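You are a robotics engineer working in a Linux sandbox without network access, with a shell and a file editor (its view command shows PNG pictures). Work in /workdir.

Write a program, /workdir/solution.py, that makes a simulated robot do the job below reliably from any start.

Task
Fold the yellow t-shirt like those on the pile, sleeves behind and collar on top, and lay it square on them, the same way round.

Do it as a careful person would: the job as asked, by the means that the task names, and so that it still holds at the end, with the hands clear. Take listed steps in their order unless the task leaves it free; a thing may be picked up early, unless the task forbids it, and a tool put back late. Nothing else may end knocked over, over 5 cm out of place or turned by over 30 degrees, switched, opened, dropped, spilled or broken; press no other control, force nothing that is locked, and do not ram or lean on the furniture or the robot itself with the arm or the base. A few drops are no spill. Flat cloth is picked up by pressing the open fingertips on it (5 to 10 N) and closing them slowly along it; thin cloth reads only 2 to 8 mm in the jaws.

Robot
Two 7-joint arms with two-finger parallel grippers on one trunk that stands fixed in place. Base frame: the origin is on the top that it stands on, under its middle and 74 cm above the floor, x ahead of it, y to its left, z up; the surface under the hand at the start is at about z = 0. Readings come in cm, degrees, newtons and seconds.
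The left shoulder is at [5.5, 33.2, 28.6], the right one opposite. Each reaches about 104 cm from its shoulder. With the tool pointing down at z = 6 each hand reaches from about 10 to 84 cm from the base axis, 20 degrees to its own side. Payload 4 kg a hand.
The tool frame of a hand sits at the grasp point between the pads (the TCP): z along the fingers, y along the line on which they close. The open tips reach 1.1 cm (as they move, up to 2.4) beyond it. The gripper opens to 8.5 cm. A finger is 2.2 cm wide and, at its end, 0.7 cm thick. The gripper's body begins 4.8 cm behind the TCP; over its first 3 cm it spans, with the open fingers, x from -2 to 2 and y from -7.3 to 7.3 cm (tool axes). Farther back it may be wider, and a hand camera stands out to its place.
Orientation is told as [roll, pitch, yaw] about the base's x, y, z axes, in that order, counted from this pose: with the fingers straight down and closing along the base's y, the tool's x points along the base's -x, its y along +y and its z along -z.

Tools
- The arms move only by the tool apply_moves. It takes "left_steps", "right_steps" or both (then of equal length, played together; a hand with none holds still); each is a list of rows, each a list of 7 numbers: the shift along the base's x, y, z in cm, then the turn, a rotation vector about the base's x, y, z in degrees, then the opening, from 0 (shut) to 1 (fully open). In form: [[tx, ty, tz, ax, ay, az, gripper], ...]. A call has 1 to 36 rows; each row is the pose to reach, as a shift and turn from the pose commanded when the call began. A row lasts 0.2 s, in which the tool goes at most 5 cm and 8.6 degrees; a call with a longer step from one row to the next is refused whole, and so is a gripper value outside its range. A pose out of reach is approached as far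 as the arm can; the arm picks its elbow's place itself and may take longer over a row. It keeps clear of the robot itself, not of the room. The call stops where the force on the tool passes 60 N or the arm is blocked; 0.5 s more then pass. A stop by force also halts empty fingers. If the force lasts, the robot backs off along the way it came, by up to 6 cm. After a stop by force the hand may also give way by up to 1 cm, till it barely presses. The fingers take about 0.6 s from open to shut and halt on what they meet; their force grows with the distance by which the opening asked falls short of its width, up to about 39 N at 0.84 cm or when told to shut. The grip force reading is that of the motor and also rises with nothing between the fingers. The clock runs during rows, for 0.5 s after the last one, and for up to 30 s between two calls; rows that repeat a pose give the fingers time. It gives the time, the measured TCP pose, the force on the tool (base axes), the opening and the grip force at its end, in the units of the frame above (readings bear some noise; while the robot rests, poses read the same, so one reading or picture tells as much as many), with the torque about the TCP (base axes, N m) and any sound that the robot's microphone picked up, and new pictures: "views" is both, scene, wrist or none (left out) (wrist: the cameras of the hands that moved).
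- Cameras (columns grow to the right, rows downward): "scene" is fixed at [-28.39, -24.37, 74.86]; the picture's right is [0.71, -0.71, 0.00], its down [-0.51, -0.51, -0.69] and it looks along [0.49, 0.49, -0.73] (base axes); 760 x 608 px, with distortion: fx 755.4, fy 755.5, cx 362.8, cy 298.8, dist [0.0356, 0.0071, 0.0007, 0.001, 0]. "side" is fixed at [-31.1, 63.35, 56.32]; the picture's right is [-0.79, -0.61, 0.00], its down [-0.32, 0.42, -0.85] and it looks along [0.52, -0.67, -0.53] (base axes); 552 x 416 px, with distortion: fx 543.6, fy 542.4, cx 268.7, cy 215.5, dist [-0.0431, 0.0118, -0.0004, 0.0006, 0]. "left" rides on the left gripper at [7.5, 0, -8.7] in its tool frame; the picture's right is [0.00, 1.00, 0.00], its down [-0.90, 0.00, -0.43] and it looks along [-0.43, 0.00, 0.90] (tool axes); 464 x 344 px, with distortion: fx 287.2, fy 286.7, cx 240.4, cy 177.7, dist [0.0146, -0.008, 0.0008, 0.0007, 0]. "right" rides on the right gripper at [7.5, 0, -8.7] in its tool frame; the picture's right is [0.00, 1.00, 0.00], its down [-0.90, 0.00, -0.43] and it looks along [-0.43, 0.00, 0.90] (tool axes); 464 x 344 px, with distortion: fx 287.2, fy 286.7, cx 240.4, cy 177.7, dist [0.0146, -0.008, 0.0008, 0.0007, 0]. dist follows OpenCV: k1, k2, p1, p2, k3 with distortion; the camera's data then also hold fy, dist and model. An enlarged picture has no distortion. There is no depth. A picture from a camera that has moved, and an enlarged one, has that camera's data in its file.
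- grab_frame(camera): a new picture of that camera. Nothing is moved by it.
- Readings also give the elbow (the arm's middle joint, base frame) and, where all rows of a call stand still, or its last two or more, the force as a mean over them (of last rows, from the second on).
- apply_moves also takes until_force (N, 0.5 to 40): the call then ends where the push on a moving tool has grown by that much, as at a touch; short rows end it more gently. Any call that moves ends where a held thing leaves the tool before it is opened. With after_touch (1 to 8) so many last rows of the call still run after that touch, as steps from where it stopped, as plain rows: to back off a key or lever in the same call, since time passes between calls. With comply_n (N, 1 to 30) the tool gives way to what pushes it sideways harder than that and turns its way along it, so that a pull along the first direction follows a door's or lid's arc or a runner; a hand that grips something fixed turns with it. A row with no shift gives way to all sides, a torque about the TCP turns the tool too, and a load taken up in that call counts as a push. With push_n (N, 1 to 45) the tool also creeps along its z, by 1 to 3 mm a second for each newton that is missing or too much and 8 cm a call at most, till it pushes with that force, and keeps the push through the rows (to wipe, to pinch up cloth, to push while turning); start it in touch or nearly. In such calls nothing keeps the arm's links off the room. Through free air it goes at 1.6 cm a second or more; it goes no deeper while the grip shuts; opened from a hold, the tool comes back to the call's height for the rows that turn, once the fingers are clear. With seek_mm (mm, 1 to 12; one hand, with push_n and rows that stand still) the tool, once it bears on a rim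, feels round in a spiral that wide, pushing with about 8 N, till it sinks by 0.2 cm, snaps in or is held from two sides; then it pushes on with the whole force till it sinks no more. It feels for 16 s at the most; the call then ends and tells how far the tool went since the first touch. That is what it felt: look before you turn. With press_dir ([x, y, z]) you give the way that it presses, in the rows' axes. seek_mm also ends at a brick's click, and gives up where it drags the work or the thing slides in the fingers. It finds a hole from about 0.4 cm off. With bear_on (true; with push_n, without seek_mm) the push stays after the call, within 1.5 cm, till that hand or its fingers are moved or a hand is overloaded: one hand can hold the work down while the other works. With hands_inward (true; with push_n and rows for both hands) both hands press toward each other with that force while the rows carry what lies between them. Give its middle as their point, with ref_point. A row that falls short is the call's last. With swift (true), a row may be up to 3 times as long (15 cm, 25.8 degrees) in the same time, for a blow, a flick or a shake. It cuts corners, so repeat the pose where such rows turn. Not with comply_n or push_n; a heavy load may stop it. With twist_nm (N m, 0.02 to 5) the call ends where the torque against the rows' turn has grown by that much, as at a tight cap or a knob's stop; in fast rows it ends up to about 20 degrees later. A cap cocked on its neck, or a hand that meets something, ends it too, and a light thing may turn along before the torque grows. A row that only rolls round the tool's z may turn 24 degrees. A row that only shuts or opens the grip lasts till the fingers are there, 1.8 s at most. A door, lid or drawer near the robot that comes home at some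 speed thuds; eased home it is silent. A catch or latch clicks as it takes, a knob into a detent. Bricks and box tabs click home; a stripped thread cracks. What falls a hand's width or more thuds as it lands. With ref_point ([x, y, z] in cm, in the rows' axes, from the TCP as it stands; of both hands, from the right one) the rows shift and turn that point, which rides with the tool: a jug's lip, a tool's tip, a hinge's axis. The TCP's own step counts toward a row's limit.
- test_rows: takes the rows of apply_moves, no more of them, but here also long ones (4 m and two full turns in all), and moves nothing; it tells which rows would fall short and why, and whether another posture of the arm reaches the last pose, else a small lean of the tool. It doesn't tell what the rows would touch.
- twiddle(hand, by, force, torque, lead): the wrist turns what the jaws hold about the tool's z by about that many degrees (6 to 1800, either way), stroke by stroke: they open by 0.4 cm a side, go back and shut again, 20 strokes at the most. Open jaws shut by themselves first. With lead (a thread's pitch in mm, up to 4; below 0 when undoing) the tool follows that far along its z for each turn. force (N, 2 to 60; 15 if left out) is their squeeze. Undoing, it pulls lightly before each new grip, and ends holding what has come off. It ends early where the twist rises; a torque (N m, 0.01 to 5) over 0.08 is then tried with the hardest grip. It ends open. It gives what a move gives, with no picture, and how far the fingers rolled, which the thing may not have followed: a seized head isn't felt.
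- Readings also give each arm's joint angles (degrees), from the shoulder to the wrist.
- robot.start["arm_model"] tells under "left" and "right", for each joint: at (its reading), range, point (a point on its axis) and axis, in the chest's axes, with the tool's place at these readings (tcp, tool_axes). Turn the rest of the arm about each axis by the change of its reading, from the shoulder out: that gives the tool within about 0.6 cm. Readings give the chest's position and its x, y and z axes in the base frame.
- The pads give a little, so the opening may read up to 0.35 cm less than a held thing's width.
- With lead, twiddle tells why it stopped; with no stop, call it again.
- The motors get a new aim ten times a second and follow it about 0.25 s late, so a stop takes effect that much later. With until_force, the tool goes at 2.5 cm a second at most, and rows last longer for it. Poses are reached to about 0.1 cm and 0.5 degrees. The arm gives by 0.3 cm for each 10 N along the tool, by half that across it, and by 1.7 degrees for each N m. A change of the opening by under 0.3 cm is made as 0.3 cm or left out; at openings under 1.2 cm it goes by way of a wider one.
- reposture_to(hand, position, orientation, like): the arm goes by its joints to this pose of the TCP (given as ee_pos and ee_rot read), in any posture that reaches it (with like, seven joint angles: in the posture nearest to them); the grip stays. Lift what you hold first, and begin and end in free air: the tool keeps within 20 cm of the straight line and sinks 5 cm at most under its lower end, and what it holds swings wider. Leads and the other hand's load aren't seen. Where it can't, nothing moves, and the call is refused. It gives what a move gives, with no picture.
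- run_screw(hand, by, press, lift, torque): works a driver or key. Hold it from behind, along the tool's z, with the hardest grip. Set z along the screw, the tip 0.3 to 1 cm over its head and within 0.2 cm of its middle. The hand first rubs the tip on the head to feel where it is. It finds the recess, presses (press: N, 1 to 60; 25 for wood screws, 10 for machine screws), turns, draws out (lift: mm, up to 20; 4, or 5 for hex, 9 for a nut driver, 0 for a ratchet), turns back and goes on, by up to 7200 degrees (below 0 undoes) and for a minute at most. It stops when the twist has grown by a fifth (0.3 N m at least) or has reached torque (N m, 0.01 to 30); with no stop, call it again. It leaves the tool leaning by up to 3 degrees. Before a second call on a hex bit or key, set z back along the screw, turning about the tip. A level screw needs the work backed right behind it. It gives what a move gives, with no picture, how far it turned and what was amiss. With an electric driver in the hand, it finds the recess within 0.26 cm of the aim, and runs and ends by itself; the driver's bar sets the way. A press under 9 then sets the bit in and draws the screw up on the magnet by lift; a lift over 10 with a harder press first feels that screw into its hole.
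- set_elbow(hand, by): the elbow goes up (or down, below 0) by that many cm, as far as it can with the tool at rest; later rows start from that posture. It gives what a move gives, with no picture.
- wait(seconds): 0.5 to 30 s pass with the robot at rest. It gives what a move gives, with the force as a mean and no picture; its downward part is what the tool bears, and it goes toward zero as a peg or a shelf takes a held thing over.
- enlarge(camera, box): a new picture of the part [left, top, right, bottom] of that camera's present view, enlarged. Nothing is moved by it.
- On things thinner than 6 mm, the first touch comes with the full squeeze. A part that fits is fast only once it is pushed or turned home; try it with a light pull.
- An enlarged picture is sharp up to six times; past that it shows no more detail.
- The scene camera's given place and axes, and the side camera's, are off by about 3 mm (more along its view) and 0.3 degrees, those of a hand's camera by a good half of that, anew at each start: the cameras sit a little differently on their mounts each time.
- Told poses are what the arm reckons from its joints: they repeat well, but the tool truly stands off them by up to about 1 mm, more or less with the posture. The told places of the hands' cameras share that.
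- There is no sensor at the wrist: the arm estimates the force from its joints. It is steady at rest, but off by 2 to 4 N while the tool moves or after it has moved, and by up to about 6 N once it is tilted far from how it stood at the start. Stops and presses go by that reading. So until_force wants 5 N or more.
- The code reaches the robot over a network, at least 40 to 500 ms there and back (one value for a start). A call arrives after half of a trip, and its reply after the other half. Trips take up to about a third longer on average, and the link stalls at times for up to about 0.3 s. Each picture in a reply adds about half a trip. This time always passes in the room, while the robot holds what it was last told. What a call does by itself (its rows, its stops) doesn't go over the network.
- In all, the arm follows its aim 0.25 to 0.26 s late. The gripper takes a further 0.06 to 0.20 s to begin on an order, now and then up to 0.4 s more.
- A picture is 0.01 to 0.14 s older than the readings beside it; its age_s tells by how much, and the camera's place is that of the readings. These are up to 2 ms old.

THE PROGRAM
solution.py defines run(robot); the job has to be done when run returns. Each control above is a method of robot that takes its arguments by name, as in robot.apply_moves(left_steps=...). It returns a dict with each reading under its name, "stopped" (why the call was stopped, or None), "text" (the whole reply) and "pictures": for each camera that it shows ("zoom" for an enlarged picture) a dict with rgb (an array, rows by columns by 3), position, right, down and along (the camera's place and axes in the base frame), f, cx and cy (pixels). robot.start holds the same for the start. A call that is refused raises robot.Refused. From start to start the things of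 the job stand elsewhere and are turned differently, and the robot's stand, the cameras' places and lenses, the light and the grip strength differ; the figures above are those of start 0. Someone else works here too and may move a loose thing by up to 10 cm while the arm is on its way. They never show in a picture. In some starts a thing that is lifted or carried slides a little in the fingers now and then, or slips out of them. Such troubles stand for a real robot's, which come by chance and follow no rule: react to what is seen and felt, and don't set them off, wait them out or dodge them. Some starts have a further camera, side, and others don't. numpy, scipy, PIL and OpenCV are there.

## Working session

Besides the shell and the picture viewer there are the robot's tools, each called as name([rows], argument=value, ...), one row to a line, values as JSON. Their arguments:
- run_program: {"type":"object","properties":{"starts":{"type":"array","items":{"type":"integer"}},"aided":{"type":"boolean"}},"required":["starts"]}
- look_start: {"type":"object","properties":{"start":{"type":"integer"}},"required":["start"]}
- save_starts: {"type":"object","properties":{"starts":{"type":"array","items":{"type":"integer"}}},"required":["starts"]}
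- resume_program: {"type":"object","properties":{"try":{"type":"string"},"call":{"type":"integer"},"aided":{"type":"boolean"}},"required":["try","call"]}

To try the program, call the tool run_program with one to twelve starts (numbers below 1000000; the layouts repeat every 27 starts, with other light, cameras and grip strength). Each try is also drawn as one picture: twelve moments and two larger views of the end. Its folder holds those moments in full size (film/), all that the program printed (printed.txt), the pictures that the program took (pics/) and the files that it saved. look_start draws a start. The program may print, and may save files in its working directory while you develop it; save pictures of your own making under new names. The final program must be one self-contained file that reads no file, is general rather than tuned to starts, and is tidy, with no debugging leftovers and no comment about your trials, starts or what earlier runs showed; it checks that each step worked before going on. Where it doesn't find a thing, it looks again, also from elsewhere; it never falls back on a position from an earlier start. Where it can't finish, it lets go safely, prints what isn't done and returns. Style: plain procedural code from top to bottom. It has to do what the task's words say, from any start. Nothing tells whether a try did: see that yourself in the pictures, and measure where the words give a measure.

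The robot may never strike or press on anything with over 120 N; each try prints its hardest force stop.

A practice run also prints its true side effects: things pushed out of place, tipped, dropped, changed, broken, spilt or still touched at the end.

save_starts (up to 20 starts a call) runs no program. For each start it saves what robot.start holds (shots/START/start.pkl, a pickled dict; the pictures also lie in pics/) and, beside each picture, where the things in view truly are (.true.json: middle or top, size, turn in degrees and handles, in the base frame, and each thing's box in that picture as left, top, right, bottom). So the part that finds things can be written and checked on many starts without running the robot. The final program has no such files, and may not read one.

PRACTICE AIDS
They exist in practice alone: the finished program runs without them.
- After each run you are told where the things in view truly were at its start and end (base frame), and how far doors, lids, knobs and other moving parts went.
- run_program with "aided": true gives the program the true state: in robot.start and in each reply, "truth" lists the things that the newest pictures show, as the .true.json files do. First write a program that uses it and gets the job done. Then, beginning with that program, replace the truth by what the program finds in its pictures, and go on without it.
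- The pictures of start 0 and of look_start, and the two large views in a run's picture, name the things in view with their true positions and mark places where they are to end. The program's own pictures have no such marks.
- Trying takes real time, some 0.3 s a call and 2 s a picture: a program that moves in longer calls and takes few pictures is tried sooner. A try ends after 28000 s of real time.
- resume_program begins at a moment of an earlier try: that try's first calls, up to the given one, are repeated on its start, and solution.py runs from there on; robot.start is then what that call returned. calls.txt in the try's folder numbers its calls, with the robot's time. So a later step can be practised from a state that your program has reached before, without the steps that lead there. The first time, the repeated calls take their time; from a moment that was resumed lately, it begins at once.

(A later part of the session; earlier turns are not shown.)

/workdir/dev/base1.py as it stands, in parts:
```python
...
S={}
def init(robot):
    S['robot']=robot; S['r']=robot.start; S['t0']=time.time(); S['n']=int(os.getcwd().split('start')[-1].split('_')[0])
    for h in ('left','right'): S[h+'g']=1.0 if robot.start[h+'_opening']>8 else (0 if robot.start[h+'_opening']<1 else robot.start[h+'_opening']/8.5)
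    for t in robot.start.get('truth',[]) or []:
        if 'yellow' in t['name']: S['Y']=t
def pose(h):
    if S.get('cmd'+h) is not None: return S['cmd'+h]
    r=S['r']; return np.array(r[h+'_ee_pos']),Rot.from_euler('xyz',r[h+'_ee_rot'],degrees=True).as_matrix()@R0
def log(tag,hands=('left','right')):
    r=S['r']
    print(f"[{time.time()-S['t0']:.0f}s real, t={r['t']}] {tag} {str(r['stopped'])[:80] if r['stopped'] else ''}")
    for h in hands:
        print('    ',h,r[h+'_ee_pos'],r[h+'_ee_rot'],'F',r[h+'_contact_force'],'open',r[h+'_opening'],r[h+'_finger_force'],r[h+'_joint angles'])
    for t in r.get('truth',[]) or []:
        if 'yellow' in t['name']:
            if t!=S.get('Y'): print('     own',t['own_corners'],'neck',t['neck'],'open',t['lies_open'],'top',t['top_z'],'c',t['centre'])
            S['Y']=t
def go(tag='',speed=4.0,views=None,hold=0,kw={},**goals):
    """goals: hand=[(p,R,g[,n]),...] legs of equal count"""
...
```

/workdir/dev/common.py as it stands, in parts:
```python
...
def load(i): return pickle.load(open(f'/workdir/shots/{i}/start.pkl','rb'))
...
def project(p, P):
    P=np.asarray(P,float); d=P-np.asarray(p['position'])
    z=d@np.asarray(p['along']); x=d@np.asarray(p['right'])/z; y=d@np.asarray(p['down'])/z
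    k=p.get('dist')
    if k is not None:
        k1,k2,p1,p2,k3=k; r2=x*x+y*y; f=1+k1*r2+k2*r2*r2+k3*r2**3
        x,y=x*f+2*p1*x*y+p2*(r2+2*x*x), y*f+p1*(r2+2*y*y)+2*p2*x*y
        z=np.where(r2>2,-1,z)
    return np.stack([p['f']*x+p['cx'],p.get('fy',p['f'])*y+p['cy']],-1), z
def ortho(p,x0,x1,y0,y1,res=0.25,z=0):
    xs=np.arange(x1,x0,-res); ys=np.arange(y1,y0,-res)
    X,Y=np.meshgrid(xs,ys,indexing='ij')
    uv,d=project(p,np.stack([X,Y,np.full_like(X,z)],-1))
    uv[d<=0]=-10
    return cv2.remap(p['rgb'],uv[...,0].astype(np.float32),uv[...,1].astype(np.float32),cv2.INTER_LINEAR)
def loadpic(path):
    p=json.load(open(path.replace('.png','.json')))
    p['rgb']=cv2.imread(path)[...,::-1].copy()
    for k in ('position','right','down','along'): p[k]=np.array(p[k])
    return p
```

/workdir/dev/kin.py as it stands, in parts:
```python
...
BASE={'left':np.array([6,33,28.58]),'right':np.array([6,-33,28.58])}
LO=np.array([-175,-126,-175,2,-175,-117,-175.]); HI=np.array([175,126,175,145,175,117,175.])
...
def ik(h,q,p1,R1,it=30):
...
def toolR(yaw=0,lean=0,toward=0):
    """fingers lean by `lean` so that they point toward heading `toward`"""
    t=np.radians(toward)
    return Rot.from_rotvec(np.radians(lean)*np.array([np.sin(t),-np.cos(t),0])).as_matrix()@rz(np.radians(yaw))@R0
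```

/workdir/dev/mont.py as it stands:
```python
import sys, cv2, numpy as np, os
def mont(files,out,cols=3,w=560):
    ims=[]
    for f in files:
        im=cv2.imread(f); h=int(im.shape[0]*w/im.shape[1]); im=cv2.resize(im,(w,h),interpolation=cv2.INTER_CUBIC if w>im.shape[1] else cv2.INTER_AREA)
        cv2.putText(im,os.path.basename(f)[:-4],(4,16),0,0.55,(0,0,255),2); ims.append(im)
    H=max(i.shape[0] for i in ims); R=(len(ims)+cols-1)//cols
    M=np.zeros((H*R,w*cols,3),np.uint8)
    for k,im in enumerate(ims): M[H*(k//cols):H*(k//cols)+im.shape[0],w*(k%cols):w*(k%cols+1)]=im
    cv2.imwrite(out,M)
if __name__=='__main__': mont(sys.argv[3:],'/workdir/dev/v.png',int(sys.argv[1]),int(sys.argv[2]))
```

```bash
cd /workdir/runs; python3 /workdir/dev/mont.py 3 540 006_start{5,32,59,86,167,194}/pics/010_right.png 006_start{5,59,167}/pics/008_scene.png; sed -i 's/^    print(f"\[/    P(f"[/; s/        print(/        P(/; s/: print(/: P(/' /workdir/dev/base1.py; cat >> /workdir/dev/base1.py <<'EOF'
def P(*a):
    with open('log.txt','a') as f: print(*a,file=f)
EOF
grep -n "print\|P(" /workdir/dev/base1.py | cut -c1-100
```

```text
17:    P(f"[{time.time()-S['t0']:.0f}s real, t={r['t']}] {tag} {str(r['stopped'])[:80] if r['stopped
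19:        P('    ',h,r[h+'_ee_pos'],r[h+'_ee_rot'],'F',r[h+'_contact_force'],'open',r[h+'_opening']
22:            if t!=S.get('Y'): P('     own',t['own_corners'],'neck',t['neck'],'open',t['lies_open'
47:    if 'short' in S['r']['text']: P('     SHORT:',[l for l in S['r']['text'].split('\n') if 'shor
51:def P(*a):
52:    with open('log.txt','a') as f: print(*a,file=f)[ WARN:0@0.017] global loadsave.cpp:275 findDecoder imread_('006_start32/pics/010_right.png'): can't open/read file: check file path/integrity
Traceback (most recent call last):
  File "/workdir/dev/mont.py", line 11, in <module>
    if __name__=='__main__': mont(sys.argv[3:],'/workdir/dev/v.png',int(sys.argv[1]),int(sys.argv[2]))
                             ~~~~^^^^^^^^^^^^^^^^^^^^^^^^^^^^^^^^^^^^^^^^^^^^^^^^^^^^^^^^^^^^^^^^^^^^^
  File "/workdir/dev/mont.py", line 5, in mont
    im=cv2.imread(f); h=int(im.shape[0]*w/im.shape[1]); im=cv2.resize(im,(w,h),interpolation=cv2.INTER_CUBIC if w>im.shape[1] else cv2.INTER_AREA)
                            ^^^^^^^^
AttributeError: 'NoneType' object has no attribute 'shape'
```

View /workdir/dev/v.png

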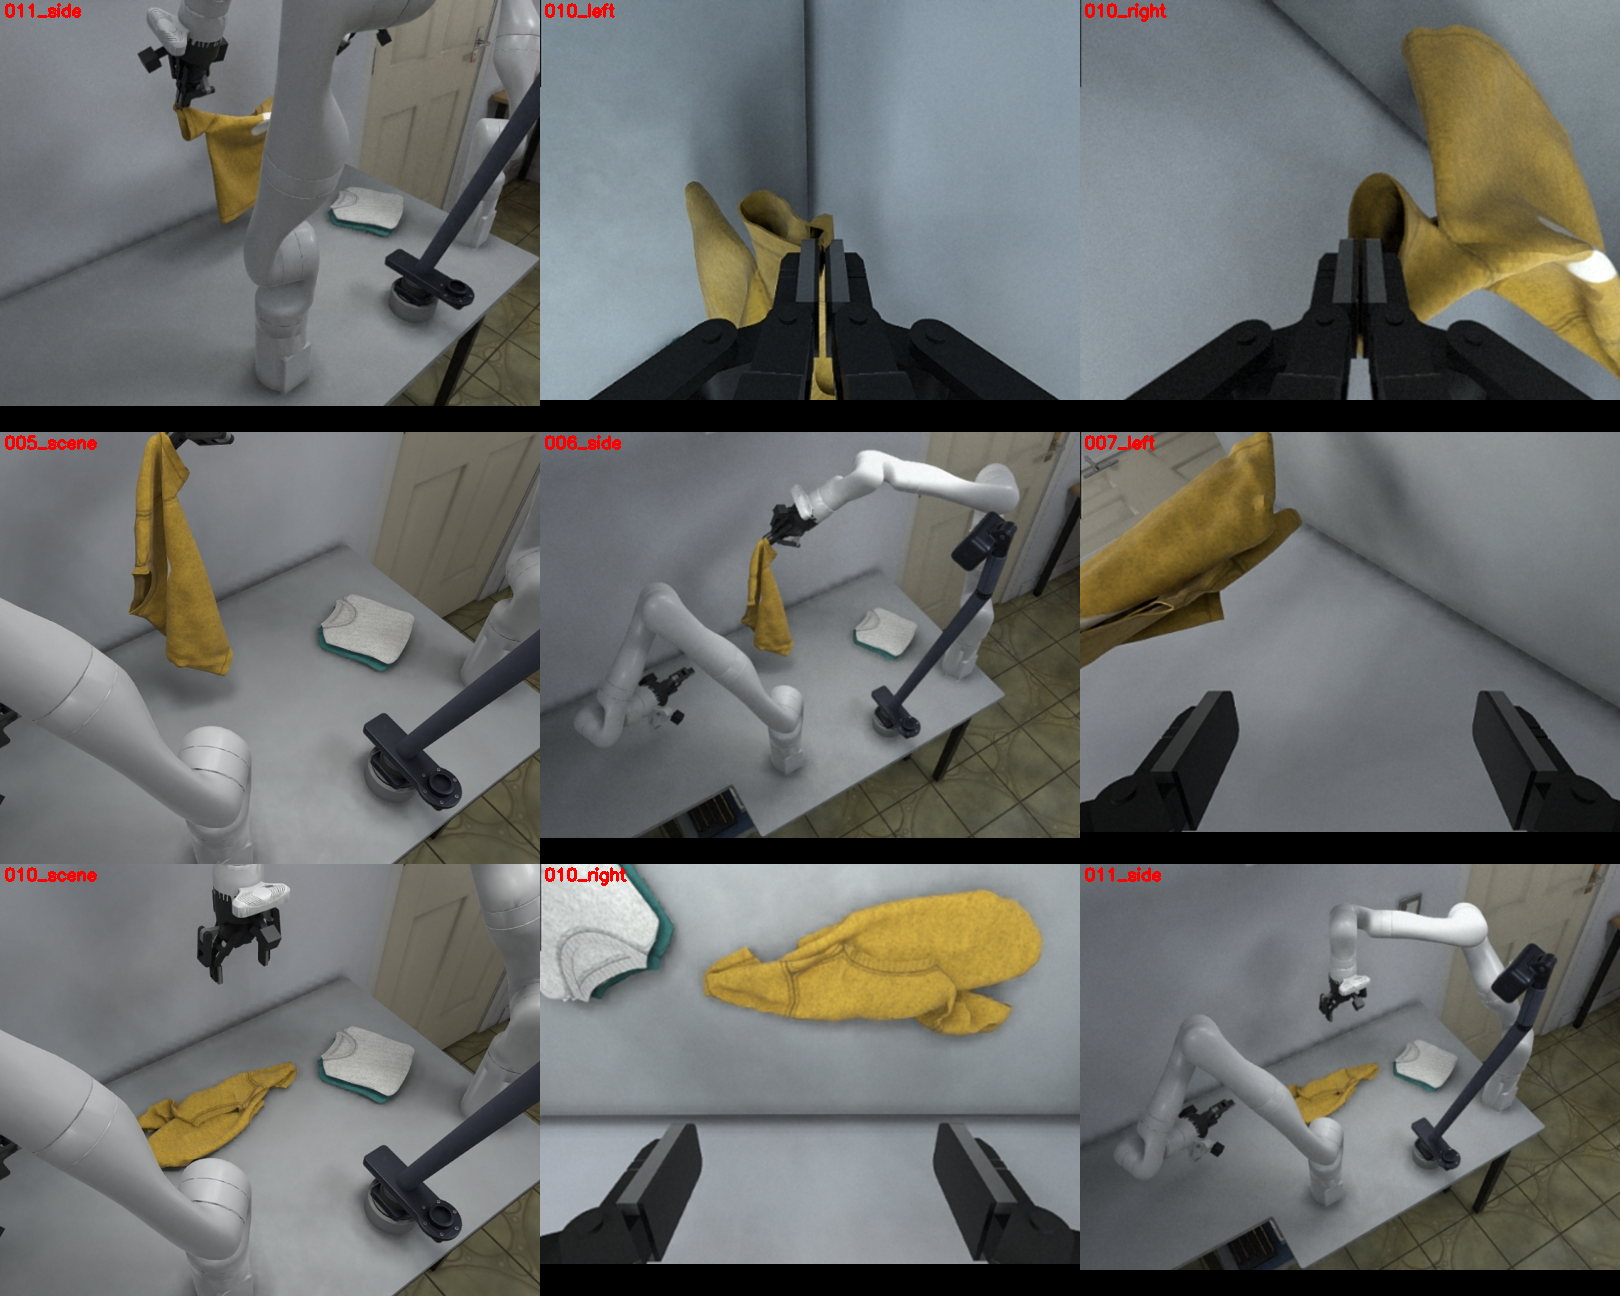

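```bash
cd /workdir; cat > dev/mont.py <<'EOF'
import sys, cv2, numpy as np, os, glob
def pick(spec):
    if '@' in spec:
        pat,k=spec.split('@'); fs=sorted(glob.glob(pat))
        try: return [fs[int(k)]]
        except IndexError: return []
    return sorted(glob.glob(spec))
def mont(files,out,cols=3,w=560):
    ims=[]
    for f in files:
        im=cv2.imread(f); h=int(im.shape[0]*w/im.shape[1]); im=cv2.resize(im,(w,h),interpolation=cv2.INTER_CUBIC if w>im.shape[1] else cv2.INTER_AREA)
        run=[x for x in os.path.abspath(f).split('/') if 'start' in x]
        cv2.putText(im,(run[0].split('start')[-1]+' ' if run else '')+os.path.basename(f)[:-4],(4,14),0,0.5,(0,0,255),1); ims.append(im)
    H=max(i.shape[0] for i in ims); R=(len(ims)+cols-1)//cols
    M=np.zeros((H*R,w*cols,3),np.uint8)
    for k,im in enumerate(ims): M[H*(k//cols):H*(k//cols)+im.shape[0],w*(k%cols):w*(k%cols+1)]=im
    cv2.imwrite(out,M)
if __name__=='__main__':
    if os.path.exists('/workdir/dev/v.png'): os.remove('/workdir/dev/v.png')
    mont([f for s in sys.argv[3:] for f in pick(s)],'/workdir/dev/v.png',int(sys.argv[1]),int(sys.argv[2]))
EOF
cd runs; python3 /workdir/dev/mont.py 3 480 006_start{5,32,59,86,167,194}/pics/\*_right.png@-1
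```

```text
(no output)
```

View /workdir/dev/v.png

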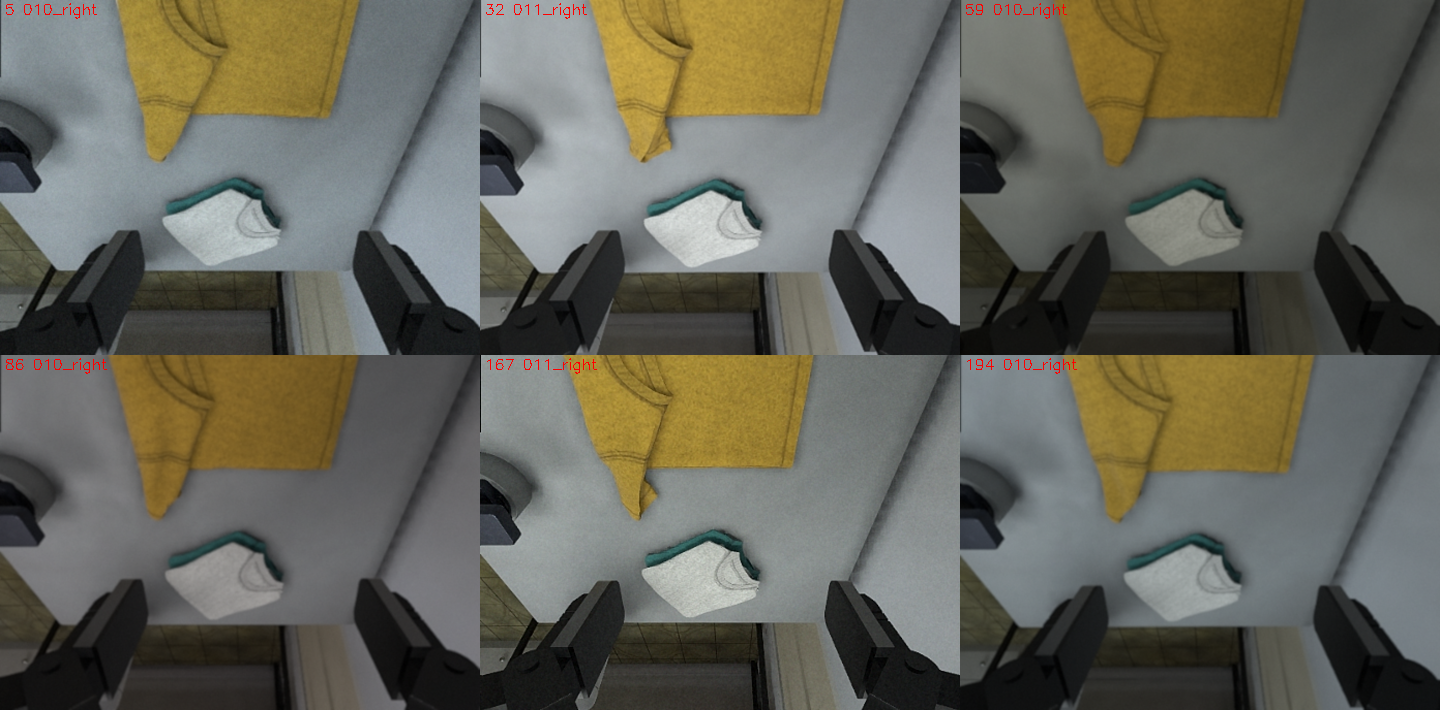

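```bash
cd /workdir; cat > dev/t3.py <<'EOF'
import sys; sys.path.insert(0,'/workdir/dev')
from common import *; from kin import *
def caps(s):
    C=[((0,0,0),(0,0,6),6.5),((-12,0,10),(6,0,10),4.5),((0,0,10),(-16,0,70),3),((-16,0,70),(-14,0,86),6)]
    for h in ('left','right'):
        p,R,P,A=fk(h,s[h+'_joint angles'])
        C+=[(P[0]*[1,1,0],P[0],6.5),(P[0],P[3],7.5),(P[3],P[5],7),(P[5],p-12*R[:,2],6.5),(p-7*R[:,2]-4*R[:,1],p-7*R[:,2]+4*R[:,1],6),(p-4*R[:,1],p+4*R[:,1],3.5),(p-10*R[:,2]+7*R[:,0],p-17*R[:,2]+5*R[:,0],5)]
    return C
def hidden(pic,C):
    m=np.zeros(pic['rgb'].shape[:2],np.uint8)
    for a,b,r in C:
        P=np.linspace(np.array(a,float),np.array(b,float),24); uv,z=project(pic,P)
        for (u,v),d in zip(uv,z):
            if d>r+3 and abs(u)<3000 and abs(v)<3000: cv2.circle(m,(int(u),int(v)),int(pic['f']*r/d*1.1),1,-1)
    return m
res=0.5; N=480; g=(np.arange(N)-N/2+0.5)*res
X,Y=np.meshgrid(-g,-g,indexing='ij')
out={}; ims=[]
for i in range(27):
    s=load(i); C=caps(s); acc=np.zeros((180,240)); show=np.zeros((N,N,3)); cnt=np.zeros((N,N))
    for name,pic in s['pictures'].items():
        m=hidden(pic,C)
        if name in('left','right'): m[int(m.shape[0]*0.62):]=1
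        uv,d=project(pic,np.stack([X,Y,0*X],-1)); uv[d<=0]=-10; uv=uv.astype(np.float32)
        o=cv2.remap(pic['rgb'],uv[...,0],uv[...,1],cv2.INTER_LINEAR); ok=cv2.remap(1-m,uv[...,0],uv[...,1],cv2.INTER_NEAREST)>0
        show+=o*ok[...,None]; cnt+=ok
        L=np.log(cv2.GaussianBlur(o.astype(np.float32).mean(2),(0,0),1.2)+3)
        ridge=cv2.morphologyEx(L,cv2.MORPH_BLACKHAT,cv2.getStructuringElement(cv2.MORPH_ELLIPSE,(13,13)))
        big=cv2.GaussianBlur(o.astype(np.float32),(0,0),3); grey=(big[...,0]-big[...,2])/(big.mean(2)+3)<0.06
        ok=(cv2.erode(ok.astype(np.uint8),np.ones((9,9)))>0)&grey&(ridge>0.04)
        w=np.minimum(ridge[ok],0.25)
        for k in range(180):
            t=np.radians(k*2); rho=X[ok]*np.cos(t)+Y[ok]*np.sin(t); acc[k]+=np.histogram(rho,240,(0,120),weights=w)[0]
    acc[:,:30]=0
    k,r=np.unravel_index(acc.argmax(),acc.shape); a2=acc.copy(); a2[np.abs((np.arange(180)-k+90)%180-90)<6]=0
    print(i,k*2,r/2,round(acc.max()),round(a2.max()))
    t=np.radians(k*2); n=np.array([np.cos(t),np.sin(t)]); u=np.array([n[1],-n[0]])
    show=(show/np.maximum(cnt,1)[...,None]).astype(np.uint8)
    U,V=np.meshgrid(np.arange(-110,80,0.5),np.arange(10,-90,-0.5)); Q=U[...,None]*u+(V+r/2)[...,None]*n
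    im=cv2.remap(show,(N/2-0.5-Q[...,1]/res).astype(np.float32),(N/2-0.5-Q[...,0]/res).astype(np.float32),cv2.INTER_LINEAR)
    cv2.putText(im,str(i),(5,20),0,0.7,(255,0,0),2); im[20,::3]=(0,255,0); im[::3,220]=(0,255,0); ims.append(im)
ims.append(0*im)
cv2.imwrite('/workdir/dev/v.png',np.vstack([np.hstack(ims[k:k+4]) for k in range(0,28,4)])[...,::-1])
EOF
python3 dev/t3.py | tr '\n' ';'
```

```text
0 46 44.0 57 25;1 46 44.0 66 19;2 46 44.0 63 26;3 46 43.5 47 18;4 46 43.0 44 23;5 0 58.0 55 18;6 46 43.5 67 22;7 0 58.5 63 35;8 44 44.0 49 26;9 44 44.0 64 20;10 0 59.0 34 12;11 46 42.5 74 27;12 44 44.5 58 25;13 46 42.5 35 19;14 46 43.5 37 31;15 44 43.5 53 24;16 44 43.5 56 20;17 44 44.0 52 19;18 0 24.0 23 21;19 0 59.0 47 22;20 46 43.0 61 24;21 46 43.5 71 23;22 350 38.5 45 41;23 314 30.5 13 13;24 46 43.5 48 24;25 0 58.0 63 23;26 46 43.5 73 26;
```

View /workdir/dev/v.png

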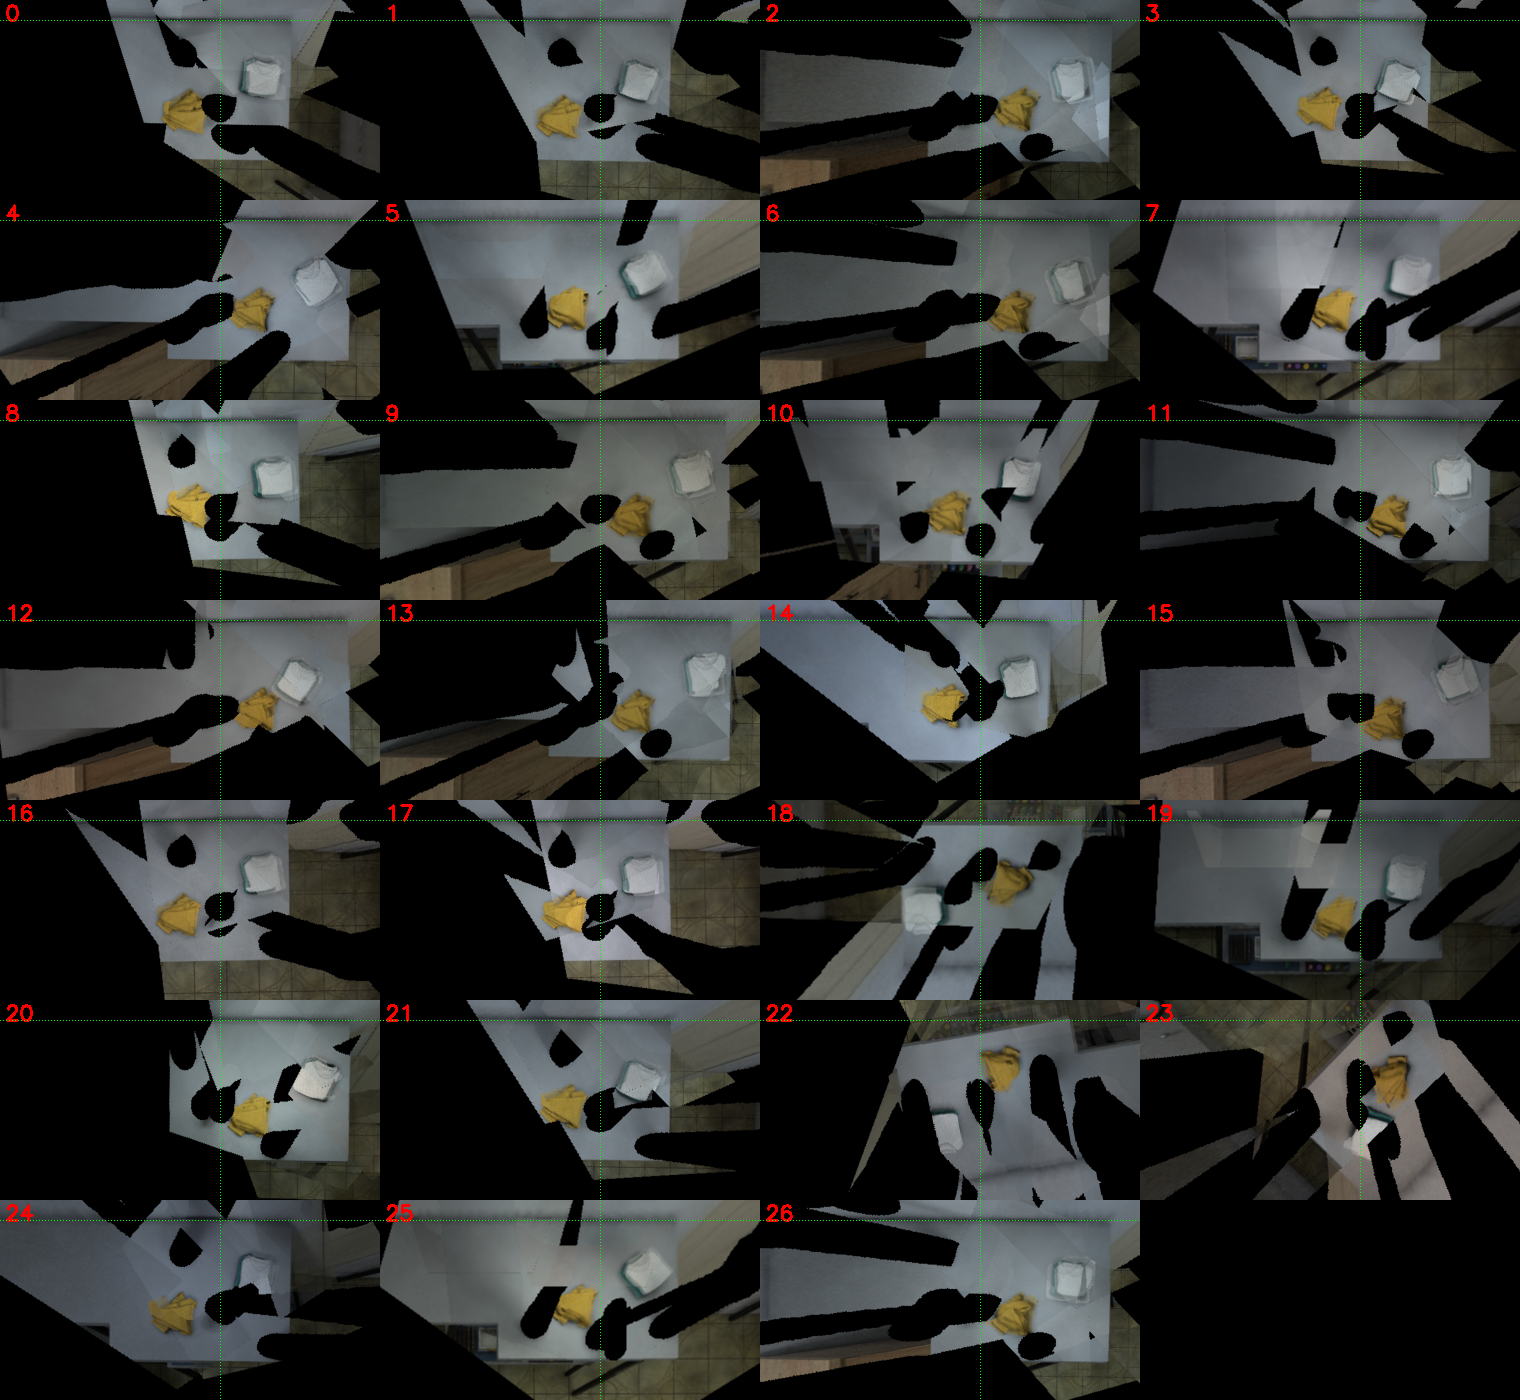

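```bash
cd /workdir; cat >> dev/base1.py <<'EOF'
def head(h,p): return np.degrees(np.arctan2(p[1]-BASE[h][1],p[0]-BASE[h][0]))
def auto(h,p,yaw):
    """tool orientation with a lean that keeps the wrist in reach"""
    r=np.hypot(p[0]-BASE[h][0],p[1]-BASE[h][1]); hd=head(h,p)
    best=None
    for lean in sorted(np.arange(-40,61,2.),key=abs):
        w=np.array([r-31*np.sin(np.radians(lean)),p[2]+31*np.cos(np.radians(lean))-28.6]); d=np.linalg.norm(w)
        if not 28<d<69: continue
        el=np.degrees(np.arctan2(w[1],w[0])-np.arccos((d*d+31.4**2-42.1**2)/(2*d*31.4)))
        if el+90-lean<106: best=lean;break
    return toolR(yaw,best or 0,hd)
def W(h,p,yaw,g=None,n=1): return (p,auto(h,p,yaw),g,n)
def look(h,c,other=None):
    hd=head(h,c); d=np.array([np.cos(np.radians(hd)),np.sin(np.radians(hd))])
    p=(*(np.array(c[:2])-d*6),42); o={}
    if other: o={('left' if h=='right' else 'right'):[other]}
    go('look',views='both',**{h:[(p,toolR(hd+180,22,hd),1)]},**o)
def pinch(g=0.4,z=2.38,**pts):
    go('down',**{h:[W(h,(p[0],p[1],7),yaw,g),W(h,(p[0],p[1],z),yaw,g,3)] for h,(p,yaw) in pts.items()},speed=4.5)
    go('close',**{h:[W(h,(p[0],p[1],z+0.08),yaw,0,1)] for h,(p,yaw) in pts.items()},views='wrist')
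def release(*hs,g=0.35):
    go('release',**{h:[(None,None,g,1),(pose(h)[0]+[0,0,8],None,None,3)] for h in hs})
def frame():
    c=np.array(S['Y']['own_corners'])[:,:2]; N=np.array(S['Y']['neck'][:2]); Hm=(c[0]+c[1])/2
    a=(N-Hm)/np.linalg.norm(N-Hm); b=np.array([-a[1],a[0]])
    if b[1]<0: b=-b
    return c,N,Hm,a,b
def arc(h,p,q,yaw,hgt,z1=3.4,n=6):
    out=[]
    for k in range(1,n+1):
        t=np.pi*k/n; xy=p+(q-p)*(1-np.cos(t))/2
        out.append(W(h,(xy[0],xy[1],2.45+(z1-2.45)*k/n+hgt*np.sin(t)),yaw,0))
    return out
EOF
cat > solution.py <<'EOF'
import sys; sys.path.insert(0,'/workdir/dev')
from base1 import *
def walk(robot):
    rng=np.random.default_rng(S['n']); data=[]
    for k in range(45):
        goals={}
        for h,s in (('left',1),('right',-1)):
            for _ in range(500):
                p0,Q=pose(h); p=p0+rng.normal(size=3)*(8 if k else 15)
                yaw=head(h,p)+180+rng.uniform(-110,110); R=toolR(yaw,rng.uniform(0,30),rng.uniform(0,360))
                if not(22<p[0]<46 and 14<s*p[1]<60 and 14<p[2]<45): continue
                rv=Rot.from_matrix(R@Q.T).as_rotvec()
                if k>1 and np.linalg.norm(rv)>0.6: continue
                q=np.array(S['r'][h+'_joint angles']); ok=True
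                for f in np.linspace(0.1,1,10):
                    q,e=ik(h,q,p0+(p-p0)*f,Rot.from_rotvec(rv*f).as_matrix()@Q,8)
                    if e>0.2 or (k>1 and min((q-LO).min(),(HI-q).min())<3): ok=False;break
                if ok: break
            else: p,R=p0,Q
            goals[h]=[(p,R,1)]
        if k%15==14:
            for h in goals:
                try: S['r']=robot.set_elbow(hand=h,by=-5.); log('elbow')
                except robot.Refused as e: P('refused',e)
        q0={h:S['r'][h+'_joint angles'] for h in goals}
        go('walk',**goals)
        for h in goals: data.append([h,q0[h],S['r'][h+'_joint angles']])
    json.dump(data,open('walk.json','w'))
def run(robot):
    init(robot); v=(S['n']//27)
    if v>=9: return walk(robot)
    go('above',right=[((16,15,9),toolR(0),0.6),((16,15,6.5),None,None)],left=[((40,45,25),toolR(-90),0.5),(None,None,None)])
    go('down',right=[((16,15,2),None,None)],speed=1,kw=dict(until_force=5))
    z=pose('right')[0][2]
    go('slide',right=[((40,12,z),None,None,8),((40,12,10),None,None),((40,5,12),toolR(-30),0.4)],views='wrist')
    c=np.array(S['Y']['own_corners'])
    pinch(right=(c[2]+[0,-0.3,0],-90),left=(c[3]+[-1.5,0.3,0],-120))
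    y0=17
    def two(x,z,span,yr=-90,yl=-90): return W('right',(x,y0-span/2,z),yr,0),W('left',(x,y0+span/2,z),yl,0)
    L=[two(42,22,28),two(48,36,44),two(48,29,44),two(36,15,44),two(22,4,44)]
    go('lay',speed=3.5,right=[l[0] for l in L],left=[l[1] for l in L])
    release('left','right'); look('left',(34,17),W('right',(36,-12,15),-90,0.4))
    c,N,Hm,a,b=frame()
    ins=[1.5,1.5,2.2][v%3]; yl,yr=[(-90,-90),(-135,-135),(-90,-90)][v%3]
    pl=c[0]+a*ins-b*ins; pr=c[1]+a*ins+b*ins
    pinch(left=(pl,yl),right=(pr,yr)); w=np.linalg.norm(pl-pr)
    L=[two(x,z,w,yr,yl) for x,z in ((41,14),(30,28),(24,42),(22,36),(34,20),(46,7),(51,3.2))]
    go('hem',speed=3.5,right=[l[0] for l in L],left=[l[1] for l in L])
    release('left','right'); look('left',(34,17),W('right',(36,-12,15),-90,0.4))
    c,N,Hm,a,b=frame()
    def mirror(p,s): return p-2*b*((p-Hm)@b-s*9)
    mode=v//3
    T={}
    for s,hi,si in ((1,0,3),(-1,1,2)):
        ph=c[hi]+a*2-b*s*1.2; d=(N-c[si])/np.linalg.norm(N-c[si]); ps=c[si]+d*1.5-a*2
        T[s]=(ph,mirror(ph,s),ps,mirror(ps,s))
    def single(h,p,q,yaw,hgt,z1):
        pinch(**{h:(p,yaw)}); go('fold',**{h:arc(h,p,q,yaw,hgt,z1)}); release(h)
    if mode<2:
        for s,h in ((1,'left'),(-1,'right')):
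            ph,qh,ps,qs=T[s]
            for step in ('sh' if mode==0 else 'hs'):
                if step=='s': single(h,ps,qs,180,8,4)
                else: single(h,ph,qh,-150 if s>0 else -140,3.5,3.4)
            if s>0: look('left',(34,17)); go('away',left=[W('left',(36,45,20),180,0.4)])
        look('left',(34,17),W('right',(36,-12,15),-140,0.4))
    else:
        for s in (1,-1):
            ph,qh,ps,qs=T[s]
            if s>0: hs,hh,ys,yh='left','right',-20,-160
            else: hs,hh,ys,yh='right','left',0,-150
            pinch(**{hs:(ps,ys),hh:(ph,yh)}); go('fold',**{hs:arc(hs,ps,qs,ys,8,4),hh:arc(hh,ph,qh,yh,3.5,3.4)}); release(hs,hh)
            go('away',left=[W('left',(36,40,20),-90,0.4)],right=[W('right',(36,-10,20),-90,0.4)])
        look('left',(34,17))
EOF
python3 -c "import ast;ast.parse(open('solution.py').read())"
```

```text
(no output)
```

run_program(starts=[5,32,59,86,113,140,167,194,221,248,275,302], aided=true)

```text
start 5: the program ran to its end; ended at 99 s after 32 calls; force stops 0; side effects: none; picture: runs/007_start5/film.png
truly, at the start (base frame, cm): yellow t-shirt middle [13.5, 16.2, 2.3], its own corners (two of the hem, then the upper outer ends) [[4.6, 14.3, 0.2], [11.5, 8.3, 1.5], [18.9, 7.3, 1.1], [10.0, 26.3, 0.1]], the middle of its top edge [24.2, 12.7, 1.4], 24% lying open; folded white t-shirt middle [29.8, -20.4, 3.0], turned -63.0 degrees; folded teal t-shirt middle [29.9, -19.5, 1.0], turned -66.0 degrees
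truly, at the end (base frame, cm): yellow t-shirt middle [34.1, 15.9, 1.1], its own corners (two of the hem, then the upper outer ends) [[51.2, 21.0, 1.1], [50.8, 12.0, 2.2], [27.2, 11.1, 2.3], [26.7, 19.0, 1.0]], the middle of its top edge [22.0, 16.3, 0.2], 47% lying open; folded white t-shirt middle [29.8, -20.4, 3.0], turned -63.0 degrees; folded teal t-shirt middle [29.9, -19.5, 1.0], turned -66.0 degrees

start 32: the program ran to its end; ended at 95 s after 32 calls; force stops 0; side effects: none; picture: runs/007_start32/film.png
truly, at the start (base frame, cm): yellow t-shirt middle [13.5, 16.2, 2.3], its own corners (two of the hem, then the upper outer ends) [[4.6, 14.3, 0.2], [11.5, 8.3, 1.5], [18.9, 7.3, 1.1], [10.0, 26.3, 0.1]], the middle of its top edge [24.2, 12.8, 1.4], 24% lying open; folded white t-shirt middle [29.8, -20.3, 3.0], turned -63.0 degrees; folded teal t-shirt middle [29.9, -19.5, 1.0], turned -66.0 degrees
truly, at the end (base frame, cm): yellow t-shirt middle [33.1, 15.7, 1.2], its own corners (two of the hem, then the upper outer ends) [[51.5, 23.2, 1.5], [50.0, 11.2, 1.5], [26.4, 9.2, 2.7], [25.9, 20.7, 1.5]], the middle of its top edge [18.8, 15.1, 0.2], 50% lying open; folded white t-shirt middle [29.8, -20.3, 3.0], turned -63.0 degrees; folded teal t-shirt middle [29.9, -19.5, 1.0], turned -66.0 degrees

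start 59: the program ran to its end; ended at 105 s after 32 calls; force stops 0; side effects: none; picture: runs/007_start59/film.png
truly, at the start (base frame, cm): yellow t-shirt middle [13.5, 16.2, 2.3], its own corners (two of the hem, then the upper outer ends) [[4.6, 14.3, 0.2], [11.5, 8.3, 1.5], [18.9, 7.3, 1.1], [10.0, 26.3, 0.1]], the middle of its top edge [24.2, 12.7, 1.4], 24% lying open; folded white t-shirt middle [29.8, -20.4, 3.0], turned -63.0 degrees; folded teal t-shirt middle [29.9, -19.5, 1.0], turned -66.0 degrees
truly, at the end (base frame, cm): yellow t-shirt middle [34.5, 17.5, 1.4], its own corners (two of the hem, then the upper outer ends) [[51.9, 23.3, 1.8], [49.7, 11.4, 2.2], [27.7, 12.3, 2.1], [30.4, 23.4, 1.2]], the middle of its top edge [22.6, 17.2, 0.2], 43% lying open; folded white t-shirt middle [29.8, -20.4, 3.0], turned -63.0 degrees; folded teal t-shirt middle [29.9, -19.5, 1.0], turned -66.0 degrees

start 86: the program ran to its end; ended at 96 s after 32 calls; force stops 0; side effects: none; picture: runs/007_start86/film.png
truly, at the start (base frame, cm): yellow t-shirt middle [13.5, 16.2, 2.3], its own corners (two of the hem, then the upper outer ends) [[4.6, 14.3, 0.2], [11.5, 8.3, 1.5], [18.9, 7.3, 1.1], [10.0, 26.3, 0.1]], the middle of its top edge [24.2, 12.7, 1.4], 24% lying open; folded white t-shirt middle [29.8, -20.4, 3.0], turned -63.0 degrees; folded teal t-shirt middle [29.9, -19.5, 1.0], turned -66.0 degrees
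truly, at the end (base frame, cm): yellow t-shirt middle [36.0, 16.4, 1.1], its own corners (two of the hem, then the upper outer ends) [[55.2, 26.5, 0.3], [52.6, 14.9, 1.1], [29.8, 10.5, 1.6], [29.8, 19.5, 1.2]], the middle of its top edge [19.8, 16.9, 0.7], 51% lying open; folded white t-shirt middle [29.8, -20.4, 3.0], turned -63.0 degrees; folded teal t-shirt middle [29.9, -19.5, 1.0], turned -66.0 degrees

start 113: the program ran to its end; ended at 96 s after 32 calls; force stops 0; side effects: none; picture: runs/007_start113/film.png
truly, at the start (base frame, cm): yellow t-shirt middle [13.5, 16.2, 2.3], its own corners (two of the hem, then the upper outer ends) [[4.6, 14.3, 0.2], [11.5, 8.3, 1.5], [18.9, 7.3, 1.1], [10.0, 26.3, 0.1]], the middle of its top edge [24.2, 12.8, 1.4], 24% lying open; folded white t-shirt middle [29.8, -20.3, 3.0], turned -63.0 degrees; folded teal t-shirt middle [29.9, -19.5, 1.0], turned -66.0 degrees
truly, at the end (base frame, cm): yellow t-shirt middle [35.2, 17.8, 1.0], its own corners (two of the hem, then the upper outer ends) [[54.0, 25.5, 0.2], [53.6, 7.9, 0.6], [29.1, 14.1, 1.6], [30.0, 22.3, 0.9]], the middle of its top edge [18.1, 17.5, 0.2], 53% lying open; folded white t-shirt middle [29.8, -20.3, 3.0], turned -63.0 degrees; folded teal t-shirt middle [29.9, -19.5, 1.0], turned -66.0 degrees

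start 140: the program ran to its end; ended at 96 s after 32 calls; force stops 0; side effects: none; picture: runs/007_start140/film.png
truly, at the start (base frame, cm): yellow t-shirt middle [13.5, 16.2, 2.3], its own corners (two of the hem, then the upper outer ends) [[4.6, 14.3, 0.2], [11.5, 8.3, 1.5], [18.9, 7.3, 1.1], [10.0, 26.3, 0.1]], the middle of its top edge [24.2, 12.8, 1.4], 24% lying open; folded white t-shirt middle [29.8, -20.3, 3.0], turned -63.0 degrees; folded teal t-shirt middle [29.9, -19.5, 1.0], turned -66.0 degrees
truly, at the end (base frame, cm): yellow t-shirt middle [36.0, 15.9, 1.2], its own corners (two of the hem, then the upper outer ends) [[51.6, 29.3, 0.7], [52.1, 5.8, 0.2], [29.3, 11.9, 1.7], [31.2, 18.7, 2.0]], the middle of its top edge [20.4, 15.9, 0.3], 50% lying open; folded white t-shirt middle [29.8, -20.3, 3.0], turned -63.0 degrees; folded teal t-shirt middle [29.9, -19.5, 1.0], turned -66.0 degrees

start 167: the program ran to its end; ended at 72 s after 24 calls; force stops 0; side effects: none; picture: runs/007_start167/film.png
truly, at the start (base frame, cm): yellow t-shirt middle [13.5, 16.2, 2.3], its own corners (two of the hem, then the upper outer ends) [[4.6, 14.3, 0.2], [11.5, 8.3, 1.5], [18.9, 7.3, 1.1], [10.0, 26.3, 0.1]], the middle of its top edge [24.2, 12.8, 1.4], 24% lying open; folded white t-shirt middle [29.8, -20.3, 3.0], turned -63.0 degrees; folded teal t-shirt middle [29.9, -19.5, 1.0], turned -66.0 degrees
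truly, at the end (base frame, cm): yellow t-shirt middle [34.6, 15.5, 1.1], its own corners (two of the hem, then the upper outer ends) [[53.0, 25.2, 0.2], [53.5, 4.3, 0.5], [26.6, 0.0, 0.2], [28.9, 21.5, 3.7]], the middle of its top edge [21.7, 16.6, 0.2], 60% lying open; folded white t-shirt middle [29.8, -20.3, 3.0], turned -63.0 degrees; folded teal t-shirt middle [29.9, -19.5, 1.0], turned -66.0 degrees

start 194: the program ran to its end; ended at 79 s after 24 calls; force stops 0; side effects: none; picture: runs/007_start194/film.png
truly, at the start (base frame, cm): yellow t-shirt middle [13.5, 16.2, 2.3], its own corners (two of the hem, then the upper outer ends) [[4.6, 14.3, 0.2], [11.5, 8.3, 1.5], [18.9, 7.3, 1.1], [10.0, 26.3, 0.1]], the middle of its top edge [24.2, 12.7, 1.4], 24% lying open; folded white t-shirt middle [29.8, -20.4, 3.0], turned -63.0 degrees; folded teal t-shirt middle [29.9, -19.5, 1.0], turned -66.0 degrees
truly, at the end (base frame, cm): yellow t-shirt middle [34.0, 14.5, 1.0], its own corners (two of the hem, then the upper outer ends) [[52.5, 22.3, 2.2], [53.1, 3.5, 0.6], [26.7, -0.8, 0.6], [28.4, 22.7, 2.7]], the middle of its top edge [18.9, 16.1, 0.2], 64% lying open; folded white t-shirt middle [29.8, -20.4, 3.0], turned -63.0 degrees; folded teal t-shirt middle [29.9, -19.5, 1.0], turned -66.0 degrees

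start 221: the program ran to its end; ended at 76 s after 24 calls; force stops 0; side effects: none; picture: runs/007_start221/film.png
truly, at the start (base frame, cm): yellow t-shirt middle [13.5, 16.2, 2.3], its own corners (two of the hem, then the upper outer ends) [[4.6, 14.3, 0.2], [11.5, 8.3, 1.5], [18.9, 7.3, 1.1], [10.0, 26.3, 0.1]], the middle of its top edge [24.2, 12.8, 1.4], 24% lying open; folded white t-shirt middle [29.8, -20.3, 3.0], turned -63.0 degrees; folded teal t-shirt middle [29.9, -19.5, 1.0], turned -66.0 degrees
truly, at the end (base frame, cm): yellow t-shirt middle [34.7, 16.2, 1.0], its own corners (two of the hem, then the upper outer ends) [[52.2, 24.4, 3.2], [51.1, 4.8, 0.2], [26.7, 1.2, 0.1], [28.9, 20.7, 1.9]], the middle of its top edge [19.9, 17.6, 0.3], 59% lying open; folded white t-shirt middle [29.8, -20.3, 3.0], turned -63.0 degrees; folded teal t-shirt middle [29.9, -19.5, 1.0], turned -66.0 degrees

start 248: the program ran to its end; ended at 108 s after 51 calls; force stops 0; side effects: none; picture: runs/007_start248/film.png
truly, at the start (base frame, cm): yellow t-shirt middle [13.5, 16.2, 2.3], its own corners (two of the hem, then the upper outer ends) [[4.6, 14.3, 0.2], [11.5, 8.3, 1.5], [18.9, 7.3, 1.1], [10.0, 26.3, 0.1]], the middle of its top edge [24.2, 12.8, 1.4], 24% lying open; folded white t-shirt middle [29.8, -20.3, 3.0], turned -63.0 degrees; folded teal t-shirt middle [29.9, -19.5, 1.0], turned -66.0 degrees
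truly, at the end (base frame, cm): yellow t-shirt middle [13.5, 16.2, 2.3], its own corners (two of the hem, then the upper outer ends) [[4.6, 14.3, 0.2], [11.5, 8.3, 1.5], [18.9, 7.3, 1.1], [10.0, 26.3, 0.1]], the middle of its top edge [24.2, 12.8, 1.4], 24% lying open; folded white t-shirt middle [29.8, -20.3, 3.0], turned -63.0 degrees; folded teal t-shirt middle [29.9, -19.5, 1.0], turned -66.0 degrees
truly, parts that move: door turns from 0 (shut) to 100 (open) degrees: 0 at the start, 0 to 0 on the way, 0 at the end

start 275: the program ran to its end; ended at 115 s after 51 calls; force stops 0; side effects: none; picture: runs/007_start275/film.png
truly, at the start (base frame, cm): yellow t-shirt middle [13.5, 16.2, 2.3], its own corners (two of the hem, then the upper outer ends) [[4.6, 14.3, 0.2], [11.5, 8.3, 1.5], [18.9, 7.3, 1.1], [10.0, 26.3, 0.1]], the middle of its top edge [24.2, 12.8, 1.4], 24% lying open; folded white t-shirt middle [29.8, -20.3, 3.0], turned -63.0 degrees; folded teal t-shirt middle [29.9, -19.5, 1.0], turned -66.0 degrees
truly, at the end (base frame, cm): yellow t-shirt middle [13.5, 16.2, 2.3], its own corners (two of the hem, then the upper outer ends) [[4.6, 14.3, 0.2], [11.5, 8.3, 1.5], [18.9, 7.3, 1.1], [10.0, 26.3, 0.1]], the middle of its top edge [24.2, 12.8, 1.4], 24% lying open; folded white t-shirt middle [29.8, -20.3, 3.0], turned -63.0 degrees; folded teal t-shirt middle [29.9, -19.5, 1.0], turned -66.0 degrees

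start 302: the program ran to its end; ended at 94 s after 51 calls; force stops 0; side effects: none; picture: runs/007_start302/film.png
truly, at the start (base frame, cm): yellow t-shirt middle [13.5, 16.2, 2.3], its own corners (two of the hem, then the upper outer ends) [[4.6, 14.3, 0.2], [11.5, 8.3, 1.5], [18.9, 7.3, 1.1], [10.0, 26.3, 0.1]], the middle of its top edge [24.2, 12.8, 1.4], 24% lying open; folded white t-shirt middle [29.8, -20.3, 3.0], turned -63.0 degrees; folded teal t-shirt middle [29.9, -19.5, 1.0], turned -66.0 degrees
truly, at the end (base frame, cm): yellow t-shirt middle [13.5, 16.2, 2.3], its own corners (two of the hem, then the upper outer ends) [[4.6, 14.3, 0.2], [11.5, 8.3, 1.5], [18.9, 7.3, 1.1], [10.0, 26.3, 0.1]], the middle of its top edge [24.2, 12.8, 1.4], 24% lying open; folded white t-shirt middle [29.8, -20.3, 3.0], turned -63.0 degrees; folded teal t-shirt middle [29.9, -19.5, 1.0], turned -66.0 degrees
truly, parts that move: door turns from 0 (shut) to 100 (open) degrees: 0 at the start, 0 to 0 on the way, 0 at the end
```

```bash
cd /workdir/runs; grep -c SHORT 007*/log.txt; cat > /workdir/dev/looks.py <<'EOF'
import sys,glob; sys.path.insert(0,'/workdir/dev')
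from common import *
# ortho views of the high left/right looks of several runs
rows=[]
x0,x1,y0,y1=[float(v) for v in sys.argv[1].split(',')]; res=float(sys.argv[2]); sel=eval('np.s_['+sys.argv[3]+']'); per=int(sys.argv[4])
for d in sys.argv[5:]:
    r=[]
    for f in sorted(glob.glob(d+'/pics/*_left.png')+glob.glob(d+'/pics/*_right.png')):
        p=loadpic(f)
        if p['position'][2]>44 and not f.split('/')[-1].startswith('000'):
            o=ortho(p,x0,x1,y0,y1,res); cv2.putText(o,d.split('start')[-1]+' '+f.split('/')[-1][:5],(3,14),0,0.5,(255,0,0),1); r.append(o)
    rows.append(r[sel])
n=max(len(r) for r in rows); z=0*o
rows=[np.hstack(r+[z]*(n-len(r))) for r in rows]
while len(rows)%per: rows.append(0*rows[0])
cv2.imwrite('/workdir/dev/v.png',np.vstack([np.hstack(rows[k:k+per]) for k in range(0,len(rows),per)])[...,::-1])
EOF
python3 /workdir/dev/looks.py 10,58,-10,44 0.27 : 2 007_start{5,32,59,86,113,140,167,194,221}
```

```text
007_start113/log.txt:0
007_start140/log.txt:0
007_start167/log.txt:7
007_start194/log.txt:7
007_start221/log.txt:7
007_start248/log.txt:0
007_start275/log.txt:0
007_start302/log.txt:0
007_start32/log.txt:0
007_start5/log.txt:0
007_start59/log.txt:0
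007_start86/log.txt:0
```

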